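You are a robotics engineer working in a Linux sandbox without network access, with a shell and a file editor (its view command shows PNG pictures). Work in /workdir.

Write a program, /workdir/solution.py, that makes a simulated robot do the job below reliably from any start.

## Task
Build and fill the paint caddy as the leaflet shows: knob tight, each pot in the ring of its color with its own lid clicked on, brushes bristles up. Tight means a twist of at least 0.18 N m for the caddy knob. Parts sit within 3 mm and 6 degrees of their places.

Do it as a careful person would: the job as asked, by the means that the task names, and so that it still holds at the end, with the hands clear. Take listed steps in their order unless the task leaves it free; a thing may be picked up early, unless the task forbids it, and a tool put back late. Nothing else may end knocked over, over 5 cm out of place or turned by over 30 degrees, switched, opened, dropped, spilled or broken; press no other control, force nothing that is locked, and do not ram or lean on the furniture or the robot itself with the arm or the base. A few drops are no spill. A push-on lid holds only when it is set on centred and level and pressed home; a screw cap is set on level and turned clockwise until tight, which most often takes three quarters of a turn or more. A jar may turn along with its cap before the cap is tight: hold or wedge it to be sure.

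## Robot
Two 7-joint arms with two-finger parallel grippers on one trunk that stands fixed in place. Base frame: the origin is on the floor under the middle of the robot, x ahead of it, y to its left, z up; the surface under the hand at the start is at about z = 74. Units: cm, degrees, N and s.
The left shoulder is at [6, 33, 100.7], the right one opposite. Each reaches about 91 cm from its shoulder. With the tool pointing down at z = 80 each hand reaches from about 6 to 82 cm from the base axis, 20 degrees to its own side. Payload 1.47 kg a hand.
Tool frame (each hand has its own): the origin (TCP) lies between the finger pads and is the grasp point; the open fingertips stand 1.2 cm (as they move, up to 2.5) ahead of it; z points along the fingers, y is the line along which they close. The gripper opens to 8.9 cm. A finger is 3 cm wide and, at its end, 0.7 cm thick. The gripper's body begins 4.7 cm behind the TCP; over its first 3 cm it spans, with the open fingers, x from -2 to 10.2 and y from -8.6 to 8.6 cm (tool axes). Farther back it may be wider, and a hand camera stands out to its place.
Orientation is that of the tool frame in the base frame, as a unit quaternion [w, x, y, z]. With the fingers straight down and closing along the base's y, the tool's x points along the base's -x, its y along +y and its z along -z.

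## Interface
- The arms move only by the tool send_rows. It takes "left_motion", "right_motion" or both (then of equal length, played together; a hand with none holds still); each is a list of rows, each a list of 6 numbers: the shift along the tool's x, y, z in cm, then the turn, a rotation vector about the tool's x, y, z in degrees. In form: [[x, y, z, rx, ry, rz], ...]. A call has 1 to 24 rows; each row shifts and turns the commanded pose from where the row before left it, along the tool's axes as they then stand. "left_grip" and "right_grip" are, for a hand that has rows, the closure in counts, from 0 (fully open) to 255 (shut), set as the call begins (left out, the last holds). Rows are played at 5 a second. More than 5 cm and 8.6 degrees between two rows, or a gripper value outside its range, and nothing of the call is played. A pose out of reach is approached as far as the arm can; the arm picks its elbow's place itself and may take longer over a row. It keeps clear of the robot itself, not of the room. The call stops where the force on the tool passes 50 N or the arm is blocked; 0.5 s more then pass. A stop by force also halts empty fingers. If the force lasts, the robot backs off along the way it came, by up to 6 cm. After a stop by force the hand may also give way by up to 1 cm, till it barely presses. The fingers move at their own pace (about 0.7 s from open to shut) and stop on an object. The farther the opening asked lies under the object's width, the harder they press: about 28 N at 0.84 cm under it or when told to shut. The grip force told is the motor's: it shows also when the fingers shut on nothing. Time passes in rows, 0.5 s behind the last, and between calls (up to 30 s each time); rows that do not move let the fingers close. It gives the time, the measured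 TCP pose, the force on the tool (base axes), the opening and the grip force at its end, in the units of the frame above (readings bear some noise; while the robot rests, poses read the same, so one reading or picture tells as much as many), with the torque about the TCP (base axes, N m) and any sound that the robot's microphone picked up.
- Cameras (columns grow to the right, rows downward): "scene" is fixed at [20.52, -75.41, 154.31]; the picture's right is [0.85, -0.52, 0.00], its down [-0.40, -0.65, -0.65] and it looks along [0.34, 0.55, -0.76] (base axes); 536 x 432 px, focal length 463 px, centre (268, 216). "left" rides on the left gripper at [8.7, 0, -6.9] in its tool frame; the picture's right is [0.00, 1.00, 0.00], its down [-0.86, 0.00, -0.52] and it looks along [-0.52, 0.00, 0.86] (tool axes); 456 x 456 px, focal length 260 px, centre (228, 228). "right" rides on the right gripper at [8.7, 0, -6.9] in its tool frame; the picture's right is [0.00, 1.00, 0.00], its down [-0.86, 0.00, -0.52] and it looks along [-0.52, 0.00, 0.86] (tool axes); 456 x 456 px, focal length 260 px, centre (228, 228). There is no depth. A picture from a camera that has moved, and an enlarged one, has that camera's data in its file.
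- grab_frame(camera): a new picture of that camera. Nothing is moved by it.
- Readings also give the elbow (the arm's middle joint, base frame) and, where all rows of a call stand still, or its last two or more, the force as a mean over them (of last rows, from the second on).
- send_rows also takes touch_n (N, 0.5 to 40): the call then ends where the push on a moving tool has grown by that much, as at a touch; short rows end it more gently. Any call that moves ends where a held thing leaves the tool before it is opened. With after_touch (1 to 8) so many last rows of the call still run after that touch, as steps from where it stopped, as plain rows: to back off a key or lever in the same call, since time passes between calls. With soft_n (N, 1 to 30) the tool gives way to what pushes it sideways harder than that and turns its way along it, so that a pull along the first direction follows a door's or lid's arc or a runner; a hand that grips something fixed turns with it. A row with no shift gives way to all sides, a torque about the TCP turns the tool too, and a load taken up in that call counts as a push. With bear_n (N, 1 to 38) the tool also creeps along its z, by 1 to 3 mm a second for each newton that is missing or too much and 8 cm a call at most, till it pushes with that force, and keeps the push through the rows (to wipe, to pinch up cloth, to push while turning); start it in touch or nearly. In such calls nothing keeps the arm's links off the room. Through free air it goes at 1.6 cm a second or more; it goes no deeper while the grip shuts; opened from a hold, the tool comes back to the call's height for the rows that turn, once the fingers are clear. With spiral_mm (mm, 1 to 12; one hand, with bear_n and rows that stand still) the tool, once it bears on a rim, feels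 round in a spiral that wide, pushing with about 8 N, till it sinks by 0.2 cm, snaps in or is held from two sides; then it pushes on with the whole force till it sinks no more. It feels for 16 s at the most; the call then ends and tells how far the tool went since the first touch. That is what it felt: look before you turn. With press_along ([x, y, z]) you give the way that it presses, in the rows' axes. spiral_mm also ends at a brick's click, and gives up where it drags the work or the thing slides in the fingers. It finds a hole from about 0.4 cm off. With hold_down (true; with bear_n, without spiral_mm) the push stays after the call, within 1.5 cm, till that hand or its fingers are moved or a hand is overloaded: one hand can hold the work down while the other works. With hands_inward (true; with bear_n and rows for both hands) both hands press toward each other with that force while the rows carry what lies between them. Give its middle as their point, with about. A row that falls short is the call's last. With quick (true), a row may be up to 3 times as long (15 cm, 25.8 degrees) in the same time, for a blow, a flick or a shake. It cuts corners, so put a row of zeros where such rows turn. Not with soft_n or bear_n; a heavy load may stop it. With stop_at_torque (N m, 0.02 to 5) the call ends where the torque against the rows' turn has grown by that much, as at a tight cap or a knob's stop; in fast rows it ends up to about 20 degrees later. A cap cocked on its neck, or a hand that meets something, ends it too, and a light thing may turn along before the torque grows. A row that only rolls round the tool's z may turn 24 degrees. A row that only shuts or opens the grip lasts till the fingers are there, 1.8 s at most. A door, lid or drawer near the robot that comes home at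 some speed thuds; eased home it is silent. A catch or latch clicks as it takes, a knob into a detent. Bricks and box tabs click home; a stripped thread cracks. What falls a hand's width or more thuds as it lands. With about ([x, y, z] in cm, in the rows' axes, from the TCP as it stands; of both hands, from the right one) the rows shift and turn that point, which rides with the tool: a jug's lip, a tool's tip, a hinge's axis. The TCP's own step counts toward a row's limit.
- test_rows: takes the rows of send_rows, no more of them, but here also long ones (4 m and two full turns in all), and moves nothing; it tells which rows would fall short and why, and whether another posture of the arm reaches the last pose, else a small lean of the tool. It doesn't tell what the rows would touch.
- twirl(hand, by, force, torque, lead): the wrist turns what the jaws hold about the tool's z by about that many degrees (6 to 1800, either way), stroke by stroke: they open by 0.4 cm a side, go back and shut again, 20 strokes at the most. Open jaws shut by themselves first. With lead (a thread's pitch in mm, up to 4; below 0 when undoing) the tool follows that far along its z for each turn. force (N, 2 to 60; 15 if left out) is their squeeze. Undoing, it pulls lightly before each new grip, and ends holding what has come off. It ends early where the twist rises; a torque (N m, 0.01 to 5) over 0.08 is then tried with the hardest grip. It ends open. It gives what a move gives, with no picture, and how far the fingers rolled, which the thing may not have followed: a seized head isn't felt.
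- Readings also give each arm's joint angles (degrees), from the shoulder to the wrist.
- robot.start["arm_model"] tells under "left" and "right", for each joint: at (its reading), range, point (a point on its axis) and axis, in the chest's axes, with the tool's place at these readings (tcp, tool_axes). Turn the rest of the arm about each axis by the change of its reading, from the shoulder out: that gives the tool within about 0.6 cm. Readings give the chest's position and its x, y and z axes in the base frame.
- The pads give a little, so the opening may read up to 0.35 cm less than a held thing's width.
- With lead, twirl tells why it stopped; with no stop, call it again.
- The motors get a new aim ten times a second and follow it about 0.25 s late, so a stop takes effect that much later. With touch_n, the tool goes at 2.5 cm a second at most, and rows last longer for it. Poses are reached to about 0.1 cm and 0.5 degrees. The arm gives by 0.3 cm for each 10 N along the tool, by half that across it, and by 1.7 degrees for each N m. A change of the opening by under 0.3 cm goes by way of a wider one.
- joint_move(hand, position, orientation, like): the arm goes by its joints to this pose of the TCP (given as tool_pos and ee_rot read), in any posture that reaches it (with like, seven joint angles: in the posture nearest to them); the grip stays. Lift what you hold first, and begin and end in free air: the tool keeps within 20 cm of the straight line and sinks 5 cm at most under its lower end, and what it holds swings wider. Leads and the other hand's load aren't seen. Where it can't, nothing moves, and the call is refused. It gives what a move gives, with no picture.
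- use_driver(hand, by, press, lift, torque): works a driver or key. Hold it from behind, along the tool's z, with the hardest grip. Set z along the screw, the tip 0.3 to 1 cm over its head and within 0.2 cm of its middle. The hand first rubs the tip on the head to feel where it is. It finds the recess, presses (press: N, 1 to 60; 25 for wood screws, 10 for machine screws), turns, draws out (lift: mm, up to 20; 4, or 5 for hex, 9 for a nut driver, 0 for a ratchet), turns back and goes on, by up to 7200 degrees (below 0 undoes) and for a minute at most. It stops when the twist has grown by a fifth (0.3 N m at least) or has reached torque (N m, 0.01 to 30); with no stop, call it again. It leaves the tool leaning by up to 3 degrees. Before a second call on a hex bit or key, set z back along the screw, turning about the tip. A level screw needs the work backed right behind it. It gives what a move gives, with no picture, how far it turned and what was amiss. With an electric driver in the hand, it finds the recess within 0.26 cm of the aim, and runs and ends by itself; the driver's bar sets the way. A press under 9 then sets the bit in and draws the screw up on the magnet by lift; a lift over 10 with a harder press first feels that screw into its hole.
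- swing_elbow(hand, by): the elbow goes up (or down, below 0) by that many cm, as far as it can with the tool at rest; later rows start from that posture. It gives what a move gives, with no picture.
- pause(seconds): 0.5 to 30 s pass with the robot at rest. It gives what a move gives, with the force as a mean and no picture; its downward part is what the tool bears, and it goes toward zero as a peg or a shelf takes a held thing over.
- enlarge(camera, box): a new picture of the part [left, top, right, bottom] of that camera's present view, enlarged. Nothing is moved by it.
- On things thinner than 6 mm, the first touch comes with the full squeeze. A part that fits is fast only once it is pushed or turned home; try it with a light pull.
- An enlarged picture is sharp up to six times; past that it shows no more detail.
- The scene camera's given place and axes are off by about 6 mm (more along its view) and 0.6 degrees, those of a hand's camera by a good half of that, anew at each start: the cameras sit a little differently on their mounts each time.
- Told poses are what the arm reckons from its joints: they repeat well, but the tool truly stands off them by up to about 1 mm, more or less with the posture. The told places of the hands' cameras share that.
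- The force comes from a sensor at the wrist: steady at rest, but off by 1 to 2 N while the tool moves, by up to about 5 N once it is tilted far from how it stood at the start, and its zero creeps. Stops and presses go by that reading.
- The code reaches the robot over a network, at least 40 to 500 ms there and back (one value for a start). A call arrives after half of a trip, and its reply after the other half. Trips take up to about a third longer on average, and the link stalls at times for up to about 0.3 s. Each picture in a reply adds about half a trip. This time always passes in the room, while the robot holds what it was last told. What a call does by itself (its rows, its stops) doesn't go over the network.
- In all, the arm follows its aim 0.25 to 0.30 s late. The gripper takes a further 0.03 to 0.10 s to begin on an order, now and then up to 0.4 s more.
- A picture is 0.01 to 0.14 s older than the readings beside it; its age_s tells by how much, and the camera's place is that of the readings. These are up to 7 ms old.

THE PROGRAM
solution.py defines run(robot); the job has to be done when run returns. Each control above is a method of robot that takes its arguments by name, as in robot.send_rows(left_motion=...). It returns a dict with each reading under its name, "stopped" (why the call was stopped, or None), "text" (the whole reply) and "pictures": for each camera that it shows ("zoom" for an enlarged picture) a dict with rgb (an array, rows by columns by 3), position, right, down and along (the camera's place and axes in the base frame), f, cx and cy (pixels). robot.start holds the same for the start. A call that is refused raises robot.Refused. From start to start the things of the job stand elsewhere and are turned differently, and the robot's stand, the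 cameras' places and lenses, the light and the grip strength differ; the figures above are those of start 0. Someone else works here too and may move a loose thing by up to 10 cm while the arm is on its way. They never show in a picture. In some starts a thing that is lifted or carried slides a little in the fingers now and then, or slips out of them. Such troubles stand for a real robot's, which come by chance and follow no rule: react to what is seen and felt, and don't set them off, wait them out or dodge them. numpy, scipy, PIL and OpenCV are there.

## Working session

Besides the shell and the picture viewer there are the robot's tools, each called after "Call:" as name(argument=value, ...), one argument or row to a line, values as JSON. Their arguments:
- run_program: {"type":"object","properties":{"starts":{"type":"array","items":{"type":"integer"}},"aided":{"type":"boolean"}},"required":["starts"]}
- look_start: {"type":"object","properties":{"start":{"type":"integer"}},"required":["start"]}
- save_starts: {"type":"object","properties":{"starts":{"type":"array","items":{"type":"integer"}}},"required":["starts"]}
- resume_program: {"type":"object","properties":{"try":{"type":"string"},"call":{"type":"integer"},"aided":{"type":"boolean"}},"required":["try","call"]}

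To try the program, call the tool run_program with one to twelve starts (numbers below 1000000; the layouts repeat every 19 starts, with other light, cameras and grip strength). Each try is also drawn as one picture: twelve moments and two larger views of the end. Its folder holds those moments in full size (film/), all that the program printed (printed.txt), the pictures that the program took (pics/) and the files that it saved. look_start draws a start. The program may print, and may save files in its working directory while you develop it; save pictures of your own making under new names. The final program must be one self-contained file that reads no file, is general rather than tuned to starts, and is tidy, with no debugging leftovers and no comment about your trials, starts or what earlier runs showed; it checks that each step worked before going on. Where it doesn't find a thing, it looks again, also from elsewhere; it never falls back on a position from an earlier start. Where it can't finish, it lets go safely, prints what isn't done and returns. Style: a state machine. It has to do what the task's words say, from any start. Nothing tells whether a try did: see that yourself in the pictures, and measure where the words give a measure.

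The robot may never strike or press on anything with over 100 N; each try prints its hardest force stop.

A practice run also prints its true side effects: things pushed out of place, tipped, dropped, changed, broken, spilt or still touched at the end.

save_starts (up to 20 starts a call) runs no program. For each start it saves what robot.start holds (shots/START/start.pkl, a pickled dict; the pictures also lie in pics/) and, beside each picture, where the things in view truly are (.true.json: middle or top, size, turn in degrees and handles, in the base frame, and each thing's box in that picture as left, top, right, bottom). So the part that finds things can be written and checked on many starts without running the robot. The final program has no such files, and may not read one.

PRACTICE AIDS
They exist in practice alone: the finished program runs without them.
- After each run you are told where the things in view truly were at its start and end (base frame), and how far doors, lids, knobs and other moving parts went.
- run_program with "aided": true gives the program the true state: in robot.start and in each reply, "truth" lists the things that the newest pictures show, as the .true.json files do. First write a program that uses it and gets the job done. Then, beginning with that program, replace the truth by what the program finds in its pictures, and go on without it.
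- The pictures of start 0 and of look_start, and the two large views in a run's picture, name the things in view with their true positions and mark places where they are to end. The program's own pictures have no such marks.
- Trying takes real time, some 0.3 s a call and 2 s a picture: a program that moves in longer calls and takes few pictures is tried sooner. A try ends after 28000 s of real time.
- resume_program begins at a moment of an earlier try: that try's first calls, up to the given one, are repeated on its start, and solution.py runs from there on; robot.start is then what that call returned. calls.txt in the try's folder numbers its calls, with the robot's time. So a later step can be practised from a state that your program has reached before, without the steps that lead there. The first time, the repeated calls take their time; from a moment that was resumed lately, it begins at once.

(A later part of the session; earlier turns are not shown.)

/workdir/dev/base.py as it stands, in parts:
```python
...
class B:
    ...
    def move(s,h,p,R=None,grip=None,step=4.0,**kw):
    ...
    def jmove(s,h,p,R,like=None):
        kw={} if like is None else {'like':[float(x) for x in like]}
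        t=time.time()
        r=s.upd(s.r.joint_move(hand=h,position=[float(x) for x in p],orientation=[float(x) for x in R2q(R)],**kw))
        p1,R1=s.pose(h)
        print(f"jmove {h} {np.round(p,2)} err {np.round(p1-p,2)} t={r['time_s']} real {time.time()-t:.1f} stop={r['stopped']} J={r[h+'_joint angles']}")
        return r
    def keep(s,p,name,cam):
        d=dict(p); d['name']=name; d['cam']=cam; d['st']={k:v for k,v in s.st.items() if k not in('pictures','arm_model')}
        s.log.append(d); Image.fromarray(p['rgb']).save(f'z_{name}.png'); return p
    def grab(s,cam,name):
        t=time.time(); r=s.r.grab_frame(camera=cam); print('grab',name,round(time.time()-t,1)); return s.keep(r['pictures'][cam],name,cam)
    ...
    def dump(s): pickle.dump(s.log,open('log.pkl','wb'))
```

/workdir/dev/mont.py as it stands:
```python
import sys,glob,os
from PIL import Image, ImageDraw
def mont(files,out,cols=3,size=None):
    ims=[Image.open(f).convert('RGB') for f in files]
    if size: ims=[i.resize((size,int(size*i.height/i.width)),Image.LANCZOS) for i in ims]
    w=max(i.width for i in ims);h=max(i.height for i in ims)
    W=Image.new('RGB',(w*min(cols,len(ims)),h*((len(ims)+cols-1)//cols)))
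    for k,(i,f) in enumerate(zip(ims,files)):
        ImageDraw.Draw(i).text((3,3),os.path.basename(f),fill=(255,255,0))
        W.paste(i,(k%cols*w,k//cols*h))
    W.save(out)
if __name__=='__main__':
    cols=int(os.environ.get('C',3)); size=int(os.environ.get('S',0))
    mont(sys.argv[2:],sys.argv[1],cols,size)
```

```bash
cd /workdir && cat > dev/s1.py <<'E'
def att(yaw,lean=0): return Rot.from_euler('ZY',[yaw,-lean],degrees=True).as_matrix()@np.diag([1.,-1,-1])
def run(robot):
    b=B(robot)
    for h,s,like in (('left',1,[25,0,0,110,0,70,0]),('right',-1,[-20,0,0,110,0,70,0])):
        b.jmove(h,np.array([36,s*24,110.]),att(0,20),like)
    for h,s in (('left',1),('right',-1)):
        for i,(x,y,z) in enumerate([(36,24,110),(52,22,110),(68,20,108)]):
            if i: b.move(h,[x,s*y,z],att(0,20))
            b.grab(h,f'{h}{i}')
            for k,box in enumerate(([0,0,260,260],[196,0,456,260])):
                b.keep(robot.enlarge(camera=h,box=box)['pictures']['zoom'],f'{h}{i}{"ab"[k]}',h)
        b.move(h,[40,s*40,105],att(0,0))
    b.dump()
E
cat dev/base.py dev/s1.py > solution.py
```

```text
(no output)
```

Call:
run_program(
  starts=[0,1,2,3],
)

```text
start 0: the program ran to its end; ended at 26 s after 26 calls; force stops 0; side effects: none; picture: runs/010_start0/film.png
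truly, at the start (base frame, cm): caddy base middle [60.5, -6.3, 81.0], turned -77.0 degrees; red paint pot middle [79.0, 26.1, 75.9], turned 150.0 degrees; orange paint pot middle [42.5, 34.7, 75.9], turned -114.0 degrees; yellow paint pot middle [36.9, -5.7, 75.9], turned -161.0 degrees; green paint pot middle [61.3, 15.1, 75.9], turned 85.0 degrees; blue paint pot middle [47.0, 10.6, 75.9], turned -38.0 degrees; purple paint pot middle [40.4, 24.6, 75.9], turned 172.0 degrees; spacer tube middle [43.2, 1.9, 76.6], turned 76.0 degrees; brush holder middle [69.5, 32.1, 74.9], turned 26.0 degrees; carrying grip middle [49.9, 19.0, 76.0], turned 149.0 degrees; chubby brush middle [67.8, -25.9, 83.1], turned 94.0 degrees; chubby brush middle [68.2, -31.4, 83.1], turned 164.0 degrees; chubby brush middle [68.6, -36.9, 83.1], turned -126.0 degrees; chubby brush middle [69.0, -42.3, 83.1], turned -56.0 degrees; red pot lid middle [56.9, -47.5, 74.6], turned -115.0 degrees; orange pot lid middle [42.0, -25.3, 74.6], turned -164.0 degrees
truly, at the end (base frame, cm): caddy base middle [60.5, -6.3, 81.0], turned -77.0 degrees; red paint pot middle [79.0, 26.1, 75.9], turned 150.0 degrees; orange paint pot middle [42.5, 34.7, 75.9], turned -114.0 degrees; yellow paint pot middle [36.9, -5.7, 75.9], turned -161.0 degrees; green paint pot middle [61.3, 15.1, 75.9], turned 85.0 degrees; blue paint pot middle [47.0, 10.6, 75.9], turned -38.0 degrees; purple paint pot middle [40.4, 24.6, 75.9], turned 172.0 degrees; spacer tube middle [43.2, 1.9, 76.6], turned 76.0 degrees; brush holder middle [69.5, 32.1, 74.9], turned 26.0 degrees; carrying grip middle [49.9, 19.0, 76.0], turned 149.0 degrees; chubby brush middle [67.8, -25.9, 83.1], turned 94.0 degrees; chubby brush middle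 [68.2, -31.4, 83.1], turned 164.0 degrees; chubby brush middle [68.6, -36.9, 83.1], turned -126.0 degrees; chubby brush middle [69.0, -42.3, 83.1], turned -56.0 degrees; red pot lid middle [56.9, -47.5, 74.6], turned -115.0 degrees; orange pot lid middle [42.0, -25.3, 74.6], turned -164.0 degrees
jmove left [ 36.  24. 110.] err [ 0.02 -0.04 -0.05] t=4.3 real 3.1 stop=None J=[22.3, -48.0, -0.2, 139.9, -8.1, 69.7, 23.6]
jmove right [ 36. -24. 110.] err [0.   0.03 0.02] t=8.3 real 2.5 stop=None J=[22.4, -48.3, -0.4, 140.1, -8.1, 69.6, 23.6]
grab left0 1.5
move left [ 52.  22. 110.] err [0.04 0.04 0.09] ang 0.14 t=10.7 real 1.7 stop=None F=[-0.1, -0.3, 0.4] open=8.89 pics=[] J=[20.6, -16.2, -4.3, 118.0, -7.7, 59.1, 19.0]
grab left1 0.8
move left [ 68.  20. 108.] err [-0.09  0.01  0.11] ang 0.12 t=13.8 real 1.9 stop=None F=[-0.3, -0.1, -0.1] open=8.89 pics=[] J=[18.2, 15.2, -5.8, 85.7, -3.2, 59.6, 13.9]
grab left2 1.2
move left [ 40.  40. 105.] err [-0.18 -0.02 -0.05] ang 0.47 t=17.1 real 2.4 stop=None F=[-0.3, 0.0, 0.0] open=8.89 pics=[] J=[9.4, -27.7, -16.9, 128.4, -7.7, 78.1, -3.8]
grab right0 1.0
move right [ 52. -22. 110.] err [-0.06 -0.07  0.  ] ang 0.41 t=20.3 real 2.8 stop=None F=[0.2, 0.2, 0.2] open=8.89 pics=[] J=[20.6, -16.4, -4.1, 118.4, -8.2, 59.0, 19.8]
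grab right1 1.1
move right [ 68. -20. 108.] err [ 0.01  0.1  -0.06] ang 0.32 t=22.8 real 1.9 stop=None F=[0.2, 0.2, 0.0] open=8.89 pics=[] J=[18.1, 15.6, -5.7, 85.3, -3.0, 59.8, 13.6]
grab right2 1.0
move right [ 40. -40. 105.] err [-0.1   0.04  0.02] ang 0.16 t=26.1 real 2.7 stop=None F=[0.2, 0.3, 0.5] open=8.89 pics=[] J=[8.9, -27.4, -16.3, 128.1, -7.6, 78.3, -4.1]

start 1: the program ran to its end; ended at 30 s after 26 calls; force stops 0; side effects: none; picture: runs/010_start1/film.png
truly, at the start (base frame, cm): caddy base middle [62.0, -2.0, 81.0], turned -90.0 degrees; red paint pot middle [51.6, 33.0, 75.9], turned 59.0 degrees; orange paint pot middle [49.0, 25.0, 75.9], turned 117.0 degrees; yellow paint pot middle [65.0, 45.2, 75.9], turned 62.0 degrees; green paint pot middle [64.5, 28.9, 75.9], turned 97.0 degrees; blue paint pot middle [73.0, 24.7, 75.9], turned 160.0 degrees; purple paint pot middle [46.4, 8.2, 75.9], turned 66.0 degrees; spacer tube middle [43.5, -6.7, 76.6], turned 17.0 degrees; brush holder middle [61.4, 15.0, 74.9], turned -31.0 degrees; carrying grip middle [49.9, 18.6, 76.0], turned 4.0 degrees; chubby brush middle [64.3, -19.1, 83.1], turned 97.0 degrees; chubby brush middle [65.0, -24.6, 83.1], turned 167.0 degrees; chubby brush middle [65.7, -30.0, 83.1], turned -123.0 degrees; chubby brush middle [66.4, -35.5, 83.1], turned -53.0 degrees; red pot lid middle [55.1, -21.4, 74.6], turned -41.0 degrees; orange pot lid middle [72.6, -46.2, 74.6], turned 64.0 degrees
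truly, at the end (base frame, cm): caddy base middle [62.0, -2.0, 81.0], turned -90.0 degrees; red paint pot middle [51.6, 33.0, 75.9], turned 59.0 degrees; orange paint pot middle [49.0, 25.0, 75.9], turned 117.0 degrees; yellow paint pot middle [65.0, 45.2, 75.9], turned 62.0 degrees; green paint pot middle [64.5, 28.9, 75.9], turned 97.0 degrees; blue paint pot middle [73.0, 24.7, 75.9], turned 160.0 degrees; purple paint pot middle [46.4, 8.2, 75.9], turned 66.0 degrees; brush holder middle [61.4, 15.0, 74.9], turned -31.0 degrees; carrying grip middle [49.9, 18.6, 76.0], turned 4.0 degrees; chubby brush middle [64.3, -19.1, 83.1], turned 97.0 degrees; chubby brush middle [65.0, -24.6, 83.1], turned 167.0 degrees; chubby brush middle [65.7, -30.0, 83.1], turned -123.0 degrees; chubby brush middle [66.4, -35.5, 83.1], turned -53.0 degrees; red pot lid middle [55.1, -21.4, 74.6], turned -41.0 degrees; orange pot lid middle [72.6, -46.2, 74.6], turned 64.0 degrees; yellow pot lid middle [45.8, -14.6, 74.6], turned 74.0 degrees
jmove left [ 36.  24. 110.] err [0.03 0.04 0.03] t=4.3 real 4.6 stop=None J=[22.0, -48.2, -0.2, 140.0, -7.9, 69.6, 23.4]
jmove right [ 36. -24. 110.] err [-0.02  0.02 -0.04] t=8.4 real 3.6 stop=None J=[21.9, -48.3, 0.0, 140.1, -7.9, 69.6, 23.5]
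grab left0 1.3
move left [ 52.  22. 110.] err [ 0.01 -0.08 -0.09] ang 0.08 t=11.4 real 1.8 stop=None F=[0.4, -0.1, -0.3] open=8.9 pics=[] J=[20.3, -16.2, -3.9, 118.3, -7.7, 58.9, 19.2]
grab left1 0.8
move left [ 68.  20. 108.] err [-0.08  0.05  0.07] ang 0.08 t=15.1 real 1.8 stop=None F=[0.4, -0.1, -0.8] open=8.9 pics=[] J=[17.9, 15.3, -5.5, 85.6, -3.3, 59.8, 14.0]
grab left2 1.4
move left [ 40.  40. 105.] err [ 0.01  0.04 -0.01] ang 0.26 t=19.4 real 3.1 stop=None F=[-0.1, 0.0, -0.3] open=8.9 pics=[] J=[9.2, -27.1, -16.8, 127.9, -7.5, 78.3, -4.4]
grab right0 1.0
move right [ 52. -22. 110.] err [ 0.02 -0.05 -0.07] ang 0.17 t=22.4 real 1.5 stop=None F=[-0.6, -0.1, 0.1] open=8.9 pics=[] J=[20.1, -16.3, -3.9, 118.4, -7.6, 58.8, 19.1]
grab right1 0.9
move right [ 68. -20. 108.] err [-0.04  0.1   0.14] ang 0.35 t=26.1 real 2.3 stop=None F=[0.1, -0.2, 0.4] open=8.9 pics=[] J=[17.9, 15.6, -5.3, 85.1, -3.9, 60.1, 14.5]
grab right2 1.2
move right [ 40. -40. 105.] err [ 0.1  -0.08 -0.02] ang 0.41 t=29.6 real 2.0 stop=None F=[0.4, -0.4, 0.2] open=8.9 pics=[] J=[9.1, -26.7, -16.7, 127.6, -7.6, 78.4, -4.6]

start 2: the program ran to its end; ended at 35 s after 26 calls; force stops 0; side effects: none; picture: runs/010_start2/film.png
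truly, at the start (base frame, cm): caddy base middle [62.0, -12.0, 81.0], turned -90.0 degrees; red paint pot middle [77.3, 35.8, 75.9], turned -151.0 degrees; orange paint pot middle [56.1, 6.1, 75.9], turned -2.0 degrees; yellow paint pot middle [68.9, 10.4, 75.9], turned 12.0 degrees; green paint pot middle [72.3, 16.7, 75.9], turned 174.0 degrees; blue paint pot middle [44.0, -2.4, 75.9], turned 20.0 degrees; purple paint pot middle [66.5, 25.6, 75.9], turned -67.0 degrees; spacer tube middle [58.9, 22.6, 76.6], turned -151.0 degrees; brush holder middle [33.2, 21.7, 74.9], turned 58.0 degrees; carrying grip middle [40.0, 6.1, 76.0], turned 50.0 degrees; chubby brush middle [70.9, -30.2, 83.1], turned 95.0 degrees; chubby brush middle [71.3, -35.6, 83.1], turned 165.0 degrees; chubby brush middle [71.7, -41.1, 83.1], turned -125.0 degrees; chubby brush middle [72.2, -46.6, 83.1], turned -55.0 degrees; red pot lid middle [40.9, -50.4, 74.6], turned 146.0 degrees; orange pot lid middle [50.5, -50.3, 74.6], turned -15.0 degrees
truly, at the end (base frame, cm): caddy base middle [62.0, -12.0, 81.0], turned -90.0 degrees; red paint pot middle [77.3, 35.8, 75.9], turned -151.0 degrees; orange paint pot middle [56.1, 6.1, 75.9], turned -2.0 degrees; yellow paint pot middle [68.9, 10.4, 75.9], turned 12.0 degrees; green paint pot middle [72.3, 16.7, 75.9], turned 174.0 degrees; blue paint pot middle [44.0, -2.4, 75.9], turned 20.0 degrees; purple paint pot middle [66.5, 25.6, 75.9], turned -67.0 degrees; spacer tube middle [58.9, 22.6, 76.6], turned -151.0 degrees; brush holder middle [33.2, 21.7, 74.9], turned 58.0 degrees; carrying grip middle [40.0, 6.1, 76.0], turned 50.0 degrees; chubby brush middle [70.9, -30.2, 83.1], turned 95.0 degrees; chubby brush middle [71.3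, -35.6, 83.1], turned 165.0 degrees; chubby brush middle [71.7, -41.1, 83.1], turned -125.0 degrees; chubby brush middle [72.2, -46.6, 83.1], turned -55.0 degrees; red pot lid middle [40.9, -50.4, 74.6], turned 146.0 degrees; orange pot lid middle [50.5, -50.3, 74.6], turned -15.0 degrees
jmove left [ 36.  24. 110.] err [ 0.    0.04 -0.05] t=4.3 real 3.3 stop=None J=[21.8, -48.3, 0.0, 140.2, -8.0, 69.5, 23.3]
jmove right [ 36. -24. 110.] err [-0.02  0.    0.02] t=8.6 real 2.4 stop=None J=[21.3, -48.2, 0.4, 140.0, -7.5, 69.7, 23.2]
grab left0 2.0
move left [ 52.  22. 110.] err [-0.07  0.03  0.13] ang 0.41 t=13.1 real 2.4 stop=None F=[0.3, -0.9, 0.0] open=8.89 pics=[] J=[20.0, -16.5, -3.8, 118.3, -7.5, 59.0, 19.4]
grab left1 1.0
move left [ 68.  20. 108.] err [-0.02 -0.02 -0.17] ang 0.18 t=17.0 real 2.4 stop=None F=[0.3, -0.4, -0.3] open=8.89 pics=[] J=[17.7, 15.5, -5.3, 85.7, -3.5, 59.6, 14.0]
grab left2 1.1
move left [ 40.  40. 105.] err [0.14 0.02 0.1 ] ang 0.20 t=22.3 real 3.0 stop=None F=[-0.2, -0.6, -0.6] open=8.89 pics=[] J=[8.8, -26.7, -16.3, 127.4, -7.5, 78.5, -4.2]
grab right0 1.5
move right [ 52. -22. 110.] err [-0.01 -0.05 -0.08] ang 0.14 t=26.1 real 1.7 stop=None F=[0.5, 0.2, -0.4] open=8.89 pics=[] J=[19.4, -16.2, -3.2, 118.3, -7.6, 58.9, 19.0]
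grab right1 1.1
move right [ 68. -20. 108.] err [-0.03  0.03  0.  ] ang 0.14 t=29.9 real 1.7 stop=None F=[0.8, -0.1, -0.6] open=8.89 pics=[] J=[17.2, 15.5, -4.5, 85.3, -3.8, 59.9, 14.4]
grab right2 1.0
move right [ 40. -40. 105.] err [ 0.07 -0.03 -0.1 ] ang 0.43 t=35.1 real 2.6 stop=None F=[0.3, 0.0, -0.2] open=8.89 pics=[] J=[9.3, -27.0, -16.9, 128.0, -7.4, 78.1, -4.6]

start 3: the program ran to its end; ended at 27 s after 26 calls; force stops 0; side effects: none; picture: runs/010_start3/film.png
truly, at the start (base frame, cm): caddy base middle [61.4, -12.8, 81.0], turned -85.0 degrees; red paint pot middle [42.3, 21.7, 75.9], turned -146.0 degrees; orange paint pot middle [66.3, 13.3, 75.9], turned 86.0 degrees; yellow paint pot middle [70.6, 26.1, 75.9], turned 99.0 degrees; green paint pot middle [48.6, 14.4, 75.9], turned -158.0 degrees; blue paint pot middle [68.2, 1.6, 75.9], turned 179.0 degrees; purple paint pot middle [53.8, 3.4, 75.9], turned 6.0 degrees; spacer tube middle [42.7, -12.4, 76.6], turned 9.0 degrees; brush holder middle [76.5, 11.1, 74.9], turned -156.0 degrees; carrying grip middle [80.9, 19.1, 76.0], turned -57.0 degrees; chubby brush middle [71.8, -38.7, 83.1], turned 84.0 degrees; chubby brush middle [71.2, -44.2, 83.1], turned 154.0 degrees; chubby brush middle [70.7, -49.7, 83.1], turned -136.0 degrees; chubby brush middle [70.1, -55.1, 83.1], turned -66.0 degrees; red pot lid middle [62.8, -40.6, 74.6], turned -151.0 degrees; orange pot lid middle [39.6, -51.7, 74.6], turned -154.0 degrees
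truly, at the end (base frame, cm): caddy base middle [61.4, -12.8, 81.0], turned -85.0 degrees; red paint pot middle [42.3, 21.7, 75.9], turned -146.0 degrees; orange paint pot middle [66.3, 13.3, 75.9], turned 86.0 degrees; yellow paint pot middle [70.6, 26.1, 75.9], turned 99.0 degrees; green paint pot middle [48.6, 14.4, 75.9], turned -158.0 degrees; blue paint pot middle [68.2, 1.6, 75.9], turned 179.0 degrees; purple paint pot middle [53.8, 3.4, 75.9], turned 6.0 degrees; spacer tube middle [42.7, -12.4, 76.6], turned 9.0 degrees; brush holder middle [76.5, 11.1, 74.9], turned -156.0 degrees; carrying grip middle [80.9, 19.1, 76.0], turned -57.0 degrees; chubby brush middle [71.8, -38.7, 83.1], turned 84.0 degrees; chubby brush middle [71.2, -44.2, 83.1], turned 154.0 degrees; chubby brush middle [70.7, -49.7, 83.1], turned -136.0 degrees; chubby brush middle [70.1, -55.1, 83.1], turned -66.0 degrees; red pot lid middle [62.8, -40.6, 74.6], turned -151.0 degrees; orange pot lid middle [39.6, -51.7, 74.6], turned -154.0 degrees
jmove left [ 36.  24. 110.] err [-0.05  0.02 -0.01] t=4.0 real 3.1 stop=None J=[22.2, -48.2, -0.2, 140.0, -8.1, 69.8, 23.7]
jmove right [ 36. -24. 110.] err [ 0.02 -0.03  0.05] t=8.0 real 2.3 stop=None J=[21.6, -48.0, 0.0, 139.8, -7.6, 69.8, 23.1]
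grab left0 1.3
move left [ 52.  22. 110.] err [-0.07 -0.06  0.13] ang 0.14 t=11.0 real 1.8 stop=None F=[0.0, 0.0, -0.1] open=8.88 pics=[] J=[20.5, -16.3, -4.0, 118.0, -7.8, 59.3, 19.4]
grab left1 0.7
move left [ 68.  20. 108.] err [ 0.06  0.   -0.01] ang 0.36 t=13.5 real 1.9 stop=None F=[0.2, 0.0, -0.6] open=8.88 pics=[] J=[18.0, 15.6, -5.6, 85.4, -3.4, 59.7, 13.7]
grab left2 1.3
move left [ 40.  40. 105.] err [-0.01 -0.12 -0.16] ang 0.41 t=17.4 real 2.3 stop=None F=[0.3, -0.1, -0.1] open=8.88 pics=[] J=[9.0, -27.4, -16.5, 128.5, -7.5, 77.7, -4.1]
grab right0 0.9
move right [ 52. -22. 110.] err [-0.05 -0.03  0.13] ang 0.38 t=20.4 real 2.5 stop=None F=[0.1, 0.5, -0.2] open=8.88 pics=[] J=[19.7, -16.4, -3.3, 118.3, -8.0, 59.0, 19.3]
grab right1 1.1
move right [ 68. -20. 108.] err [0.01 0.   0.23] ang 0.17 t=22.7 real 1.8 stop=None F=[0.0, 0.4, 0.7] open=8.88 pics=[] J=[17.4, 15.5, -4.9, 85.2, -3.5, 59.8, 14.2]
grab right2 0.9
move right [ 40. -40. 105.] err [ 0.13  0.01 -0.38] ang 0.34 t=26.6 real 1.8 stop=None F=[0.0, 0.1, 0.2] open=8.88 pics=[] J=[8.9, -26.8, -16.5, 128.3, -7.4, 77.6, -4.6]
```

```bash
cd /workdir; ls runs
```

```text
002_start12
003_start12
004_start12
005_start12
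006_start12
007_start12
008_start12
009_start12
010_start0
010_start1
010_start2
010_start3
```

```bash
cd /workdir && ls runs && (echo "print=lambda *a,**k:None"; cat dev/base.py dev/s1.py) > solution.py && C=3 python3 dev/mont.py /tmp/a.png runs/010_start3/z_left?.png runs/010_start3/z_right?.png
```

```text
002_start12
003_start12
004_start12
005_start12
006_start12
007_start12
008_start12
009_start12
010_start0
010_start1
010_start2
010_start3
```

View /tmp/a.png

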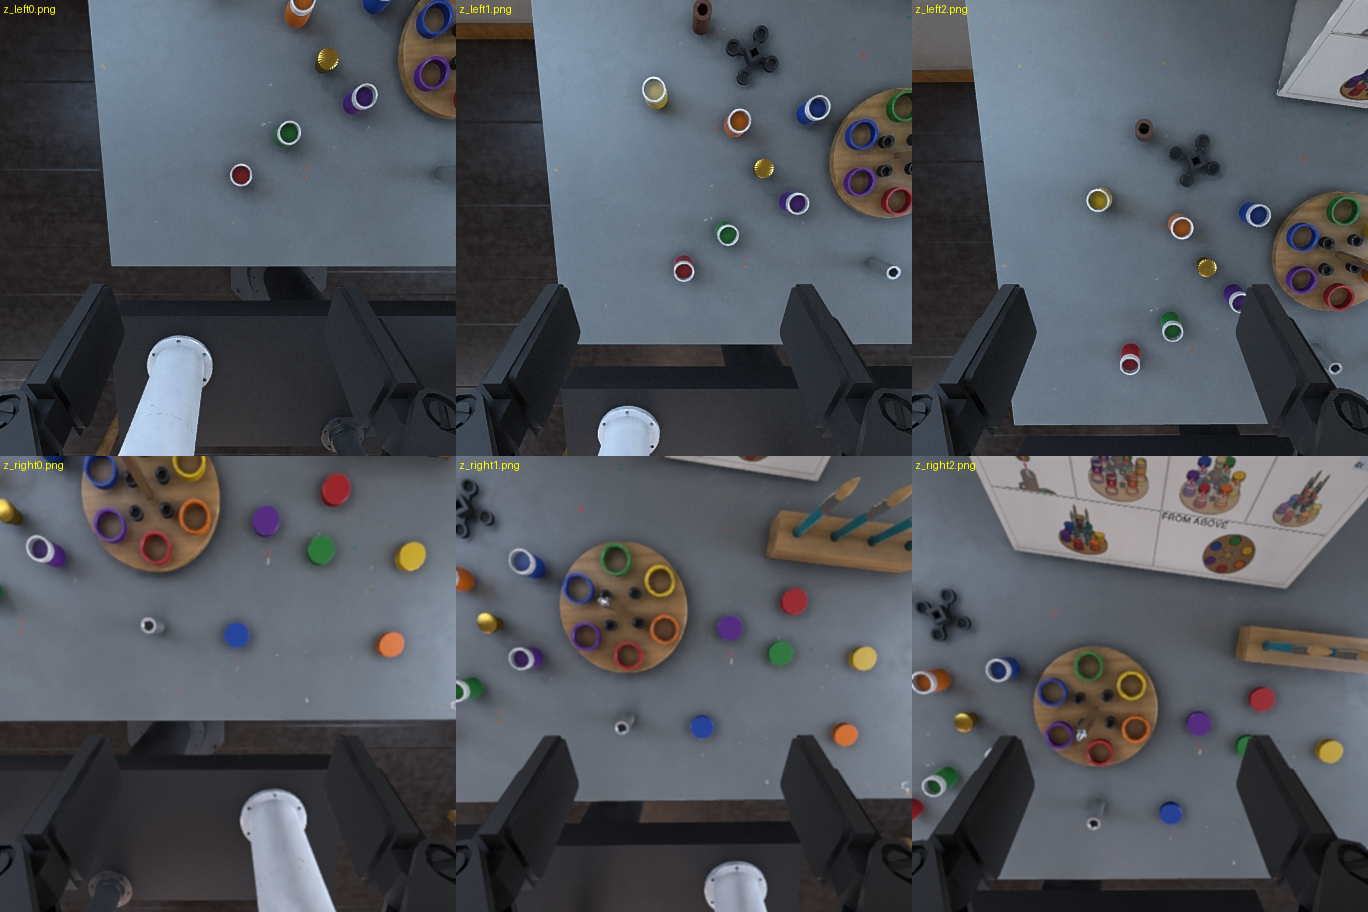

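```bash
cd /workdir && cat > dev/s1.py <<'E'
def att(yaw,lean=0): return Rot.from_euler('ZY',[yaw,-lean],degrees=True).as_matrix()@np.diag([1.,-1,-1])
def run(robot):
    b=B(robot)
    P={'left':[(45,28,110),(68,28,108),(56,6,110)],'right':[(45,-34,110),(68,-34,108),(56,-12,110)]}
    for h,s,like in (('left',1,[25,0,0,110,0,70,0]),('right',-1,[-20,0,0,110,0,70,0])):
        b.jmove(h,np.array(P[h][0],float),att(0,20),like)
    for h,s in (('left',1),('right',-1)):
        for i,p in enumerate(P[h]):
            if i: b.move(h,p,att(0,20))
            b.grab(h,f'{h}{i}')
            for k,box in enumerate(([0,0,280,280],[176,0,456,280])):
                b.keep(robot.enlarge(camera=h,box=box)['pictures']['zoom'],f'{h}{i}{"ab"[k]}',h)
        if s>0: b.move(h,[40,s*40,105],att(0,0))
    b.dump()
E
(echo "print=lambda *a,**k:None"; cat dev/base.py dev/s1.py) > solution.py
```

```text
(no output)
```

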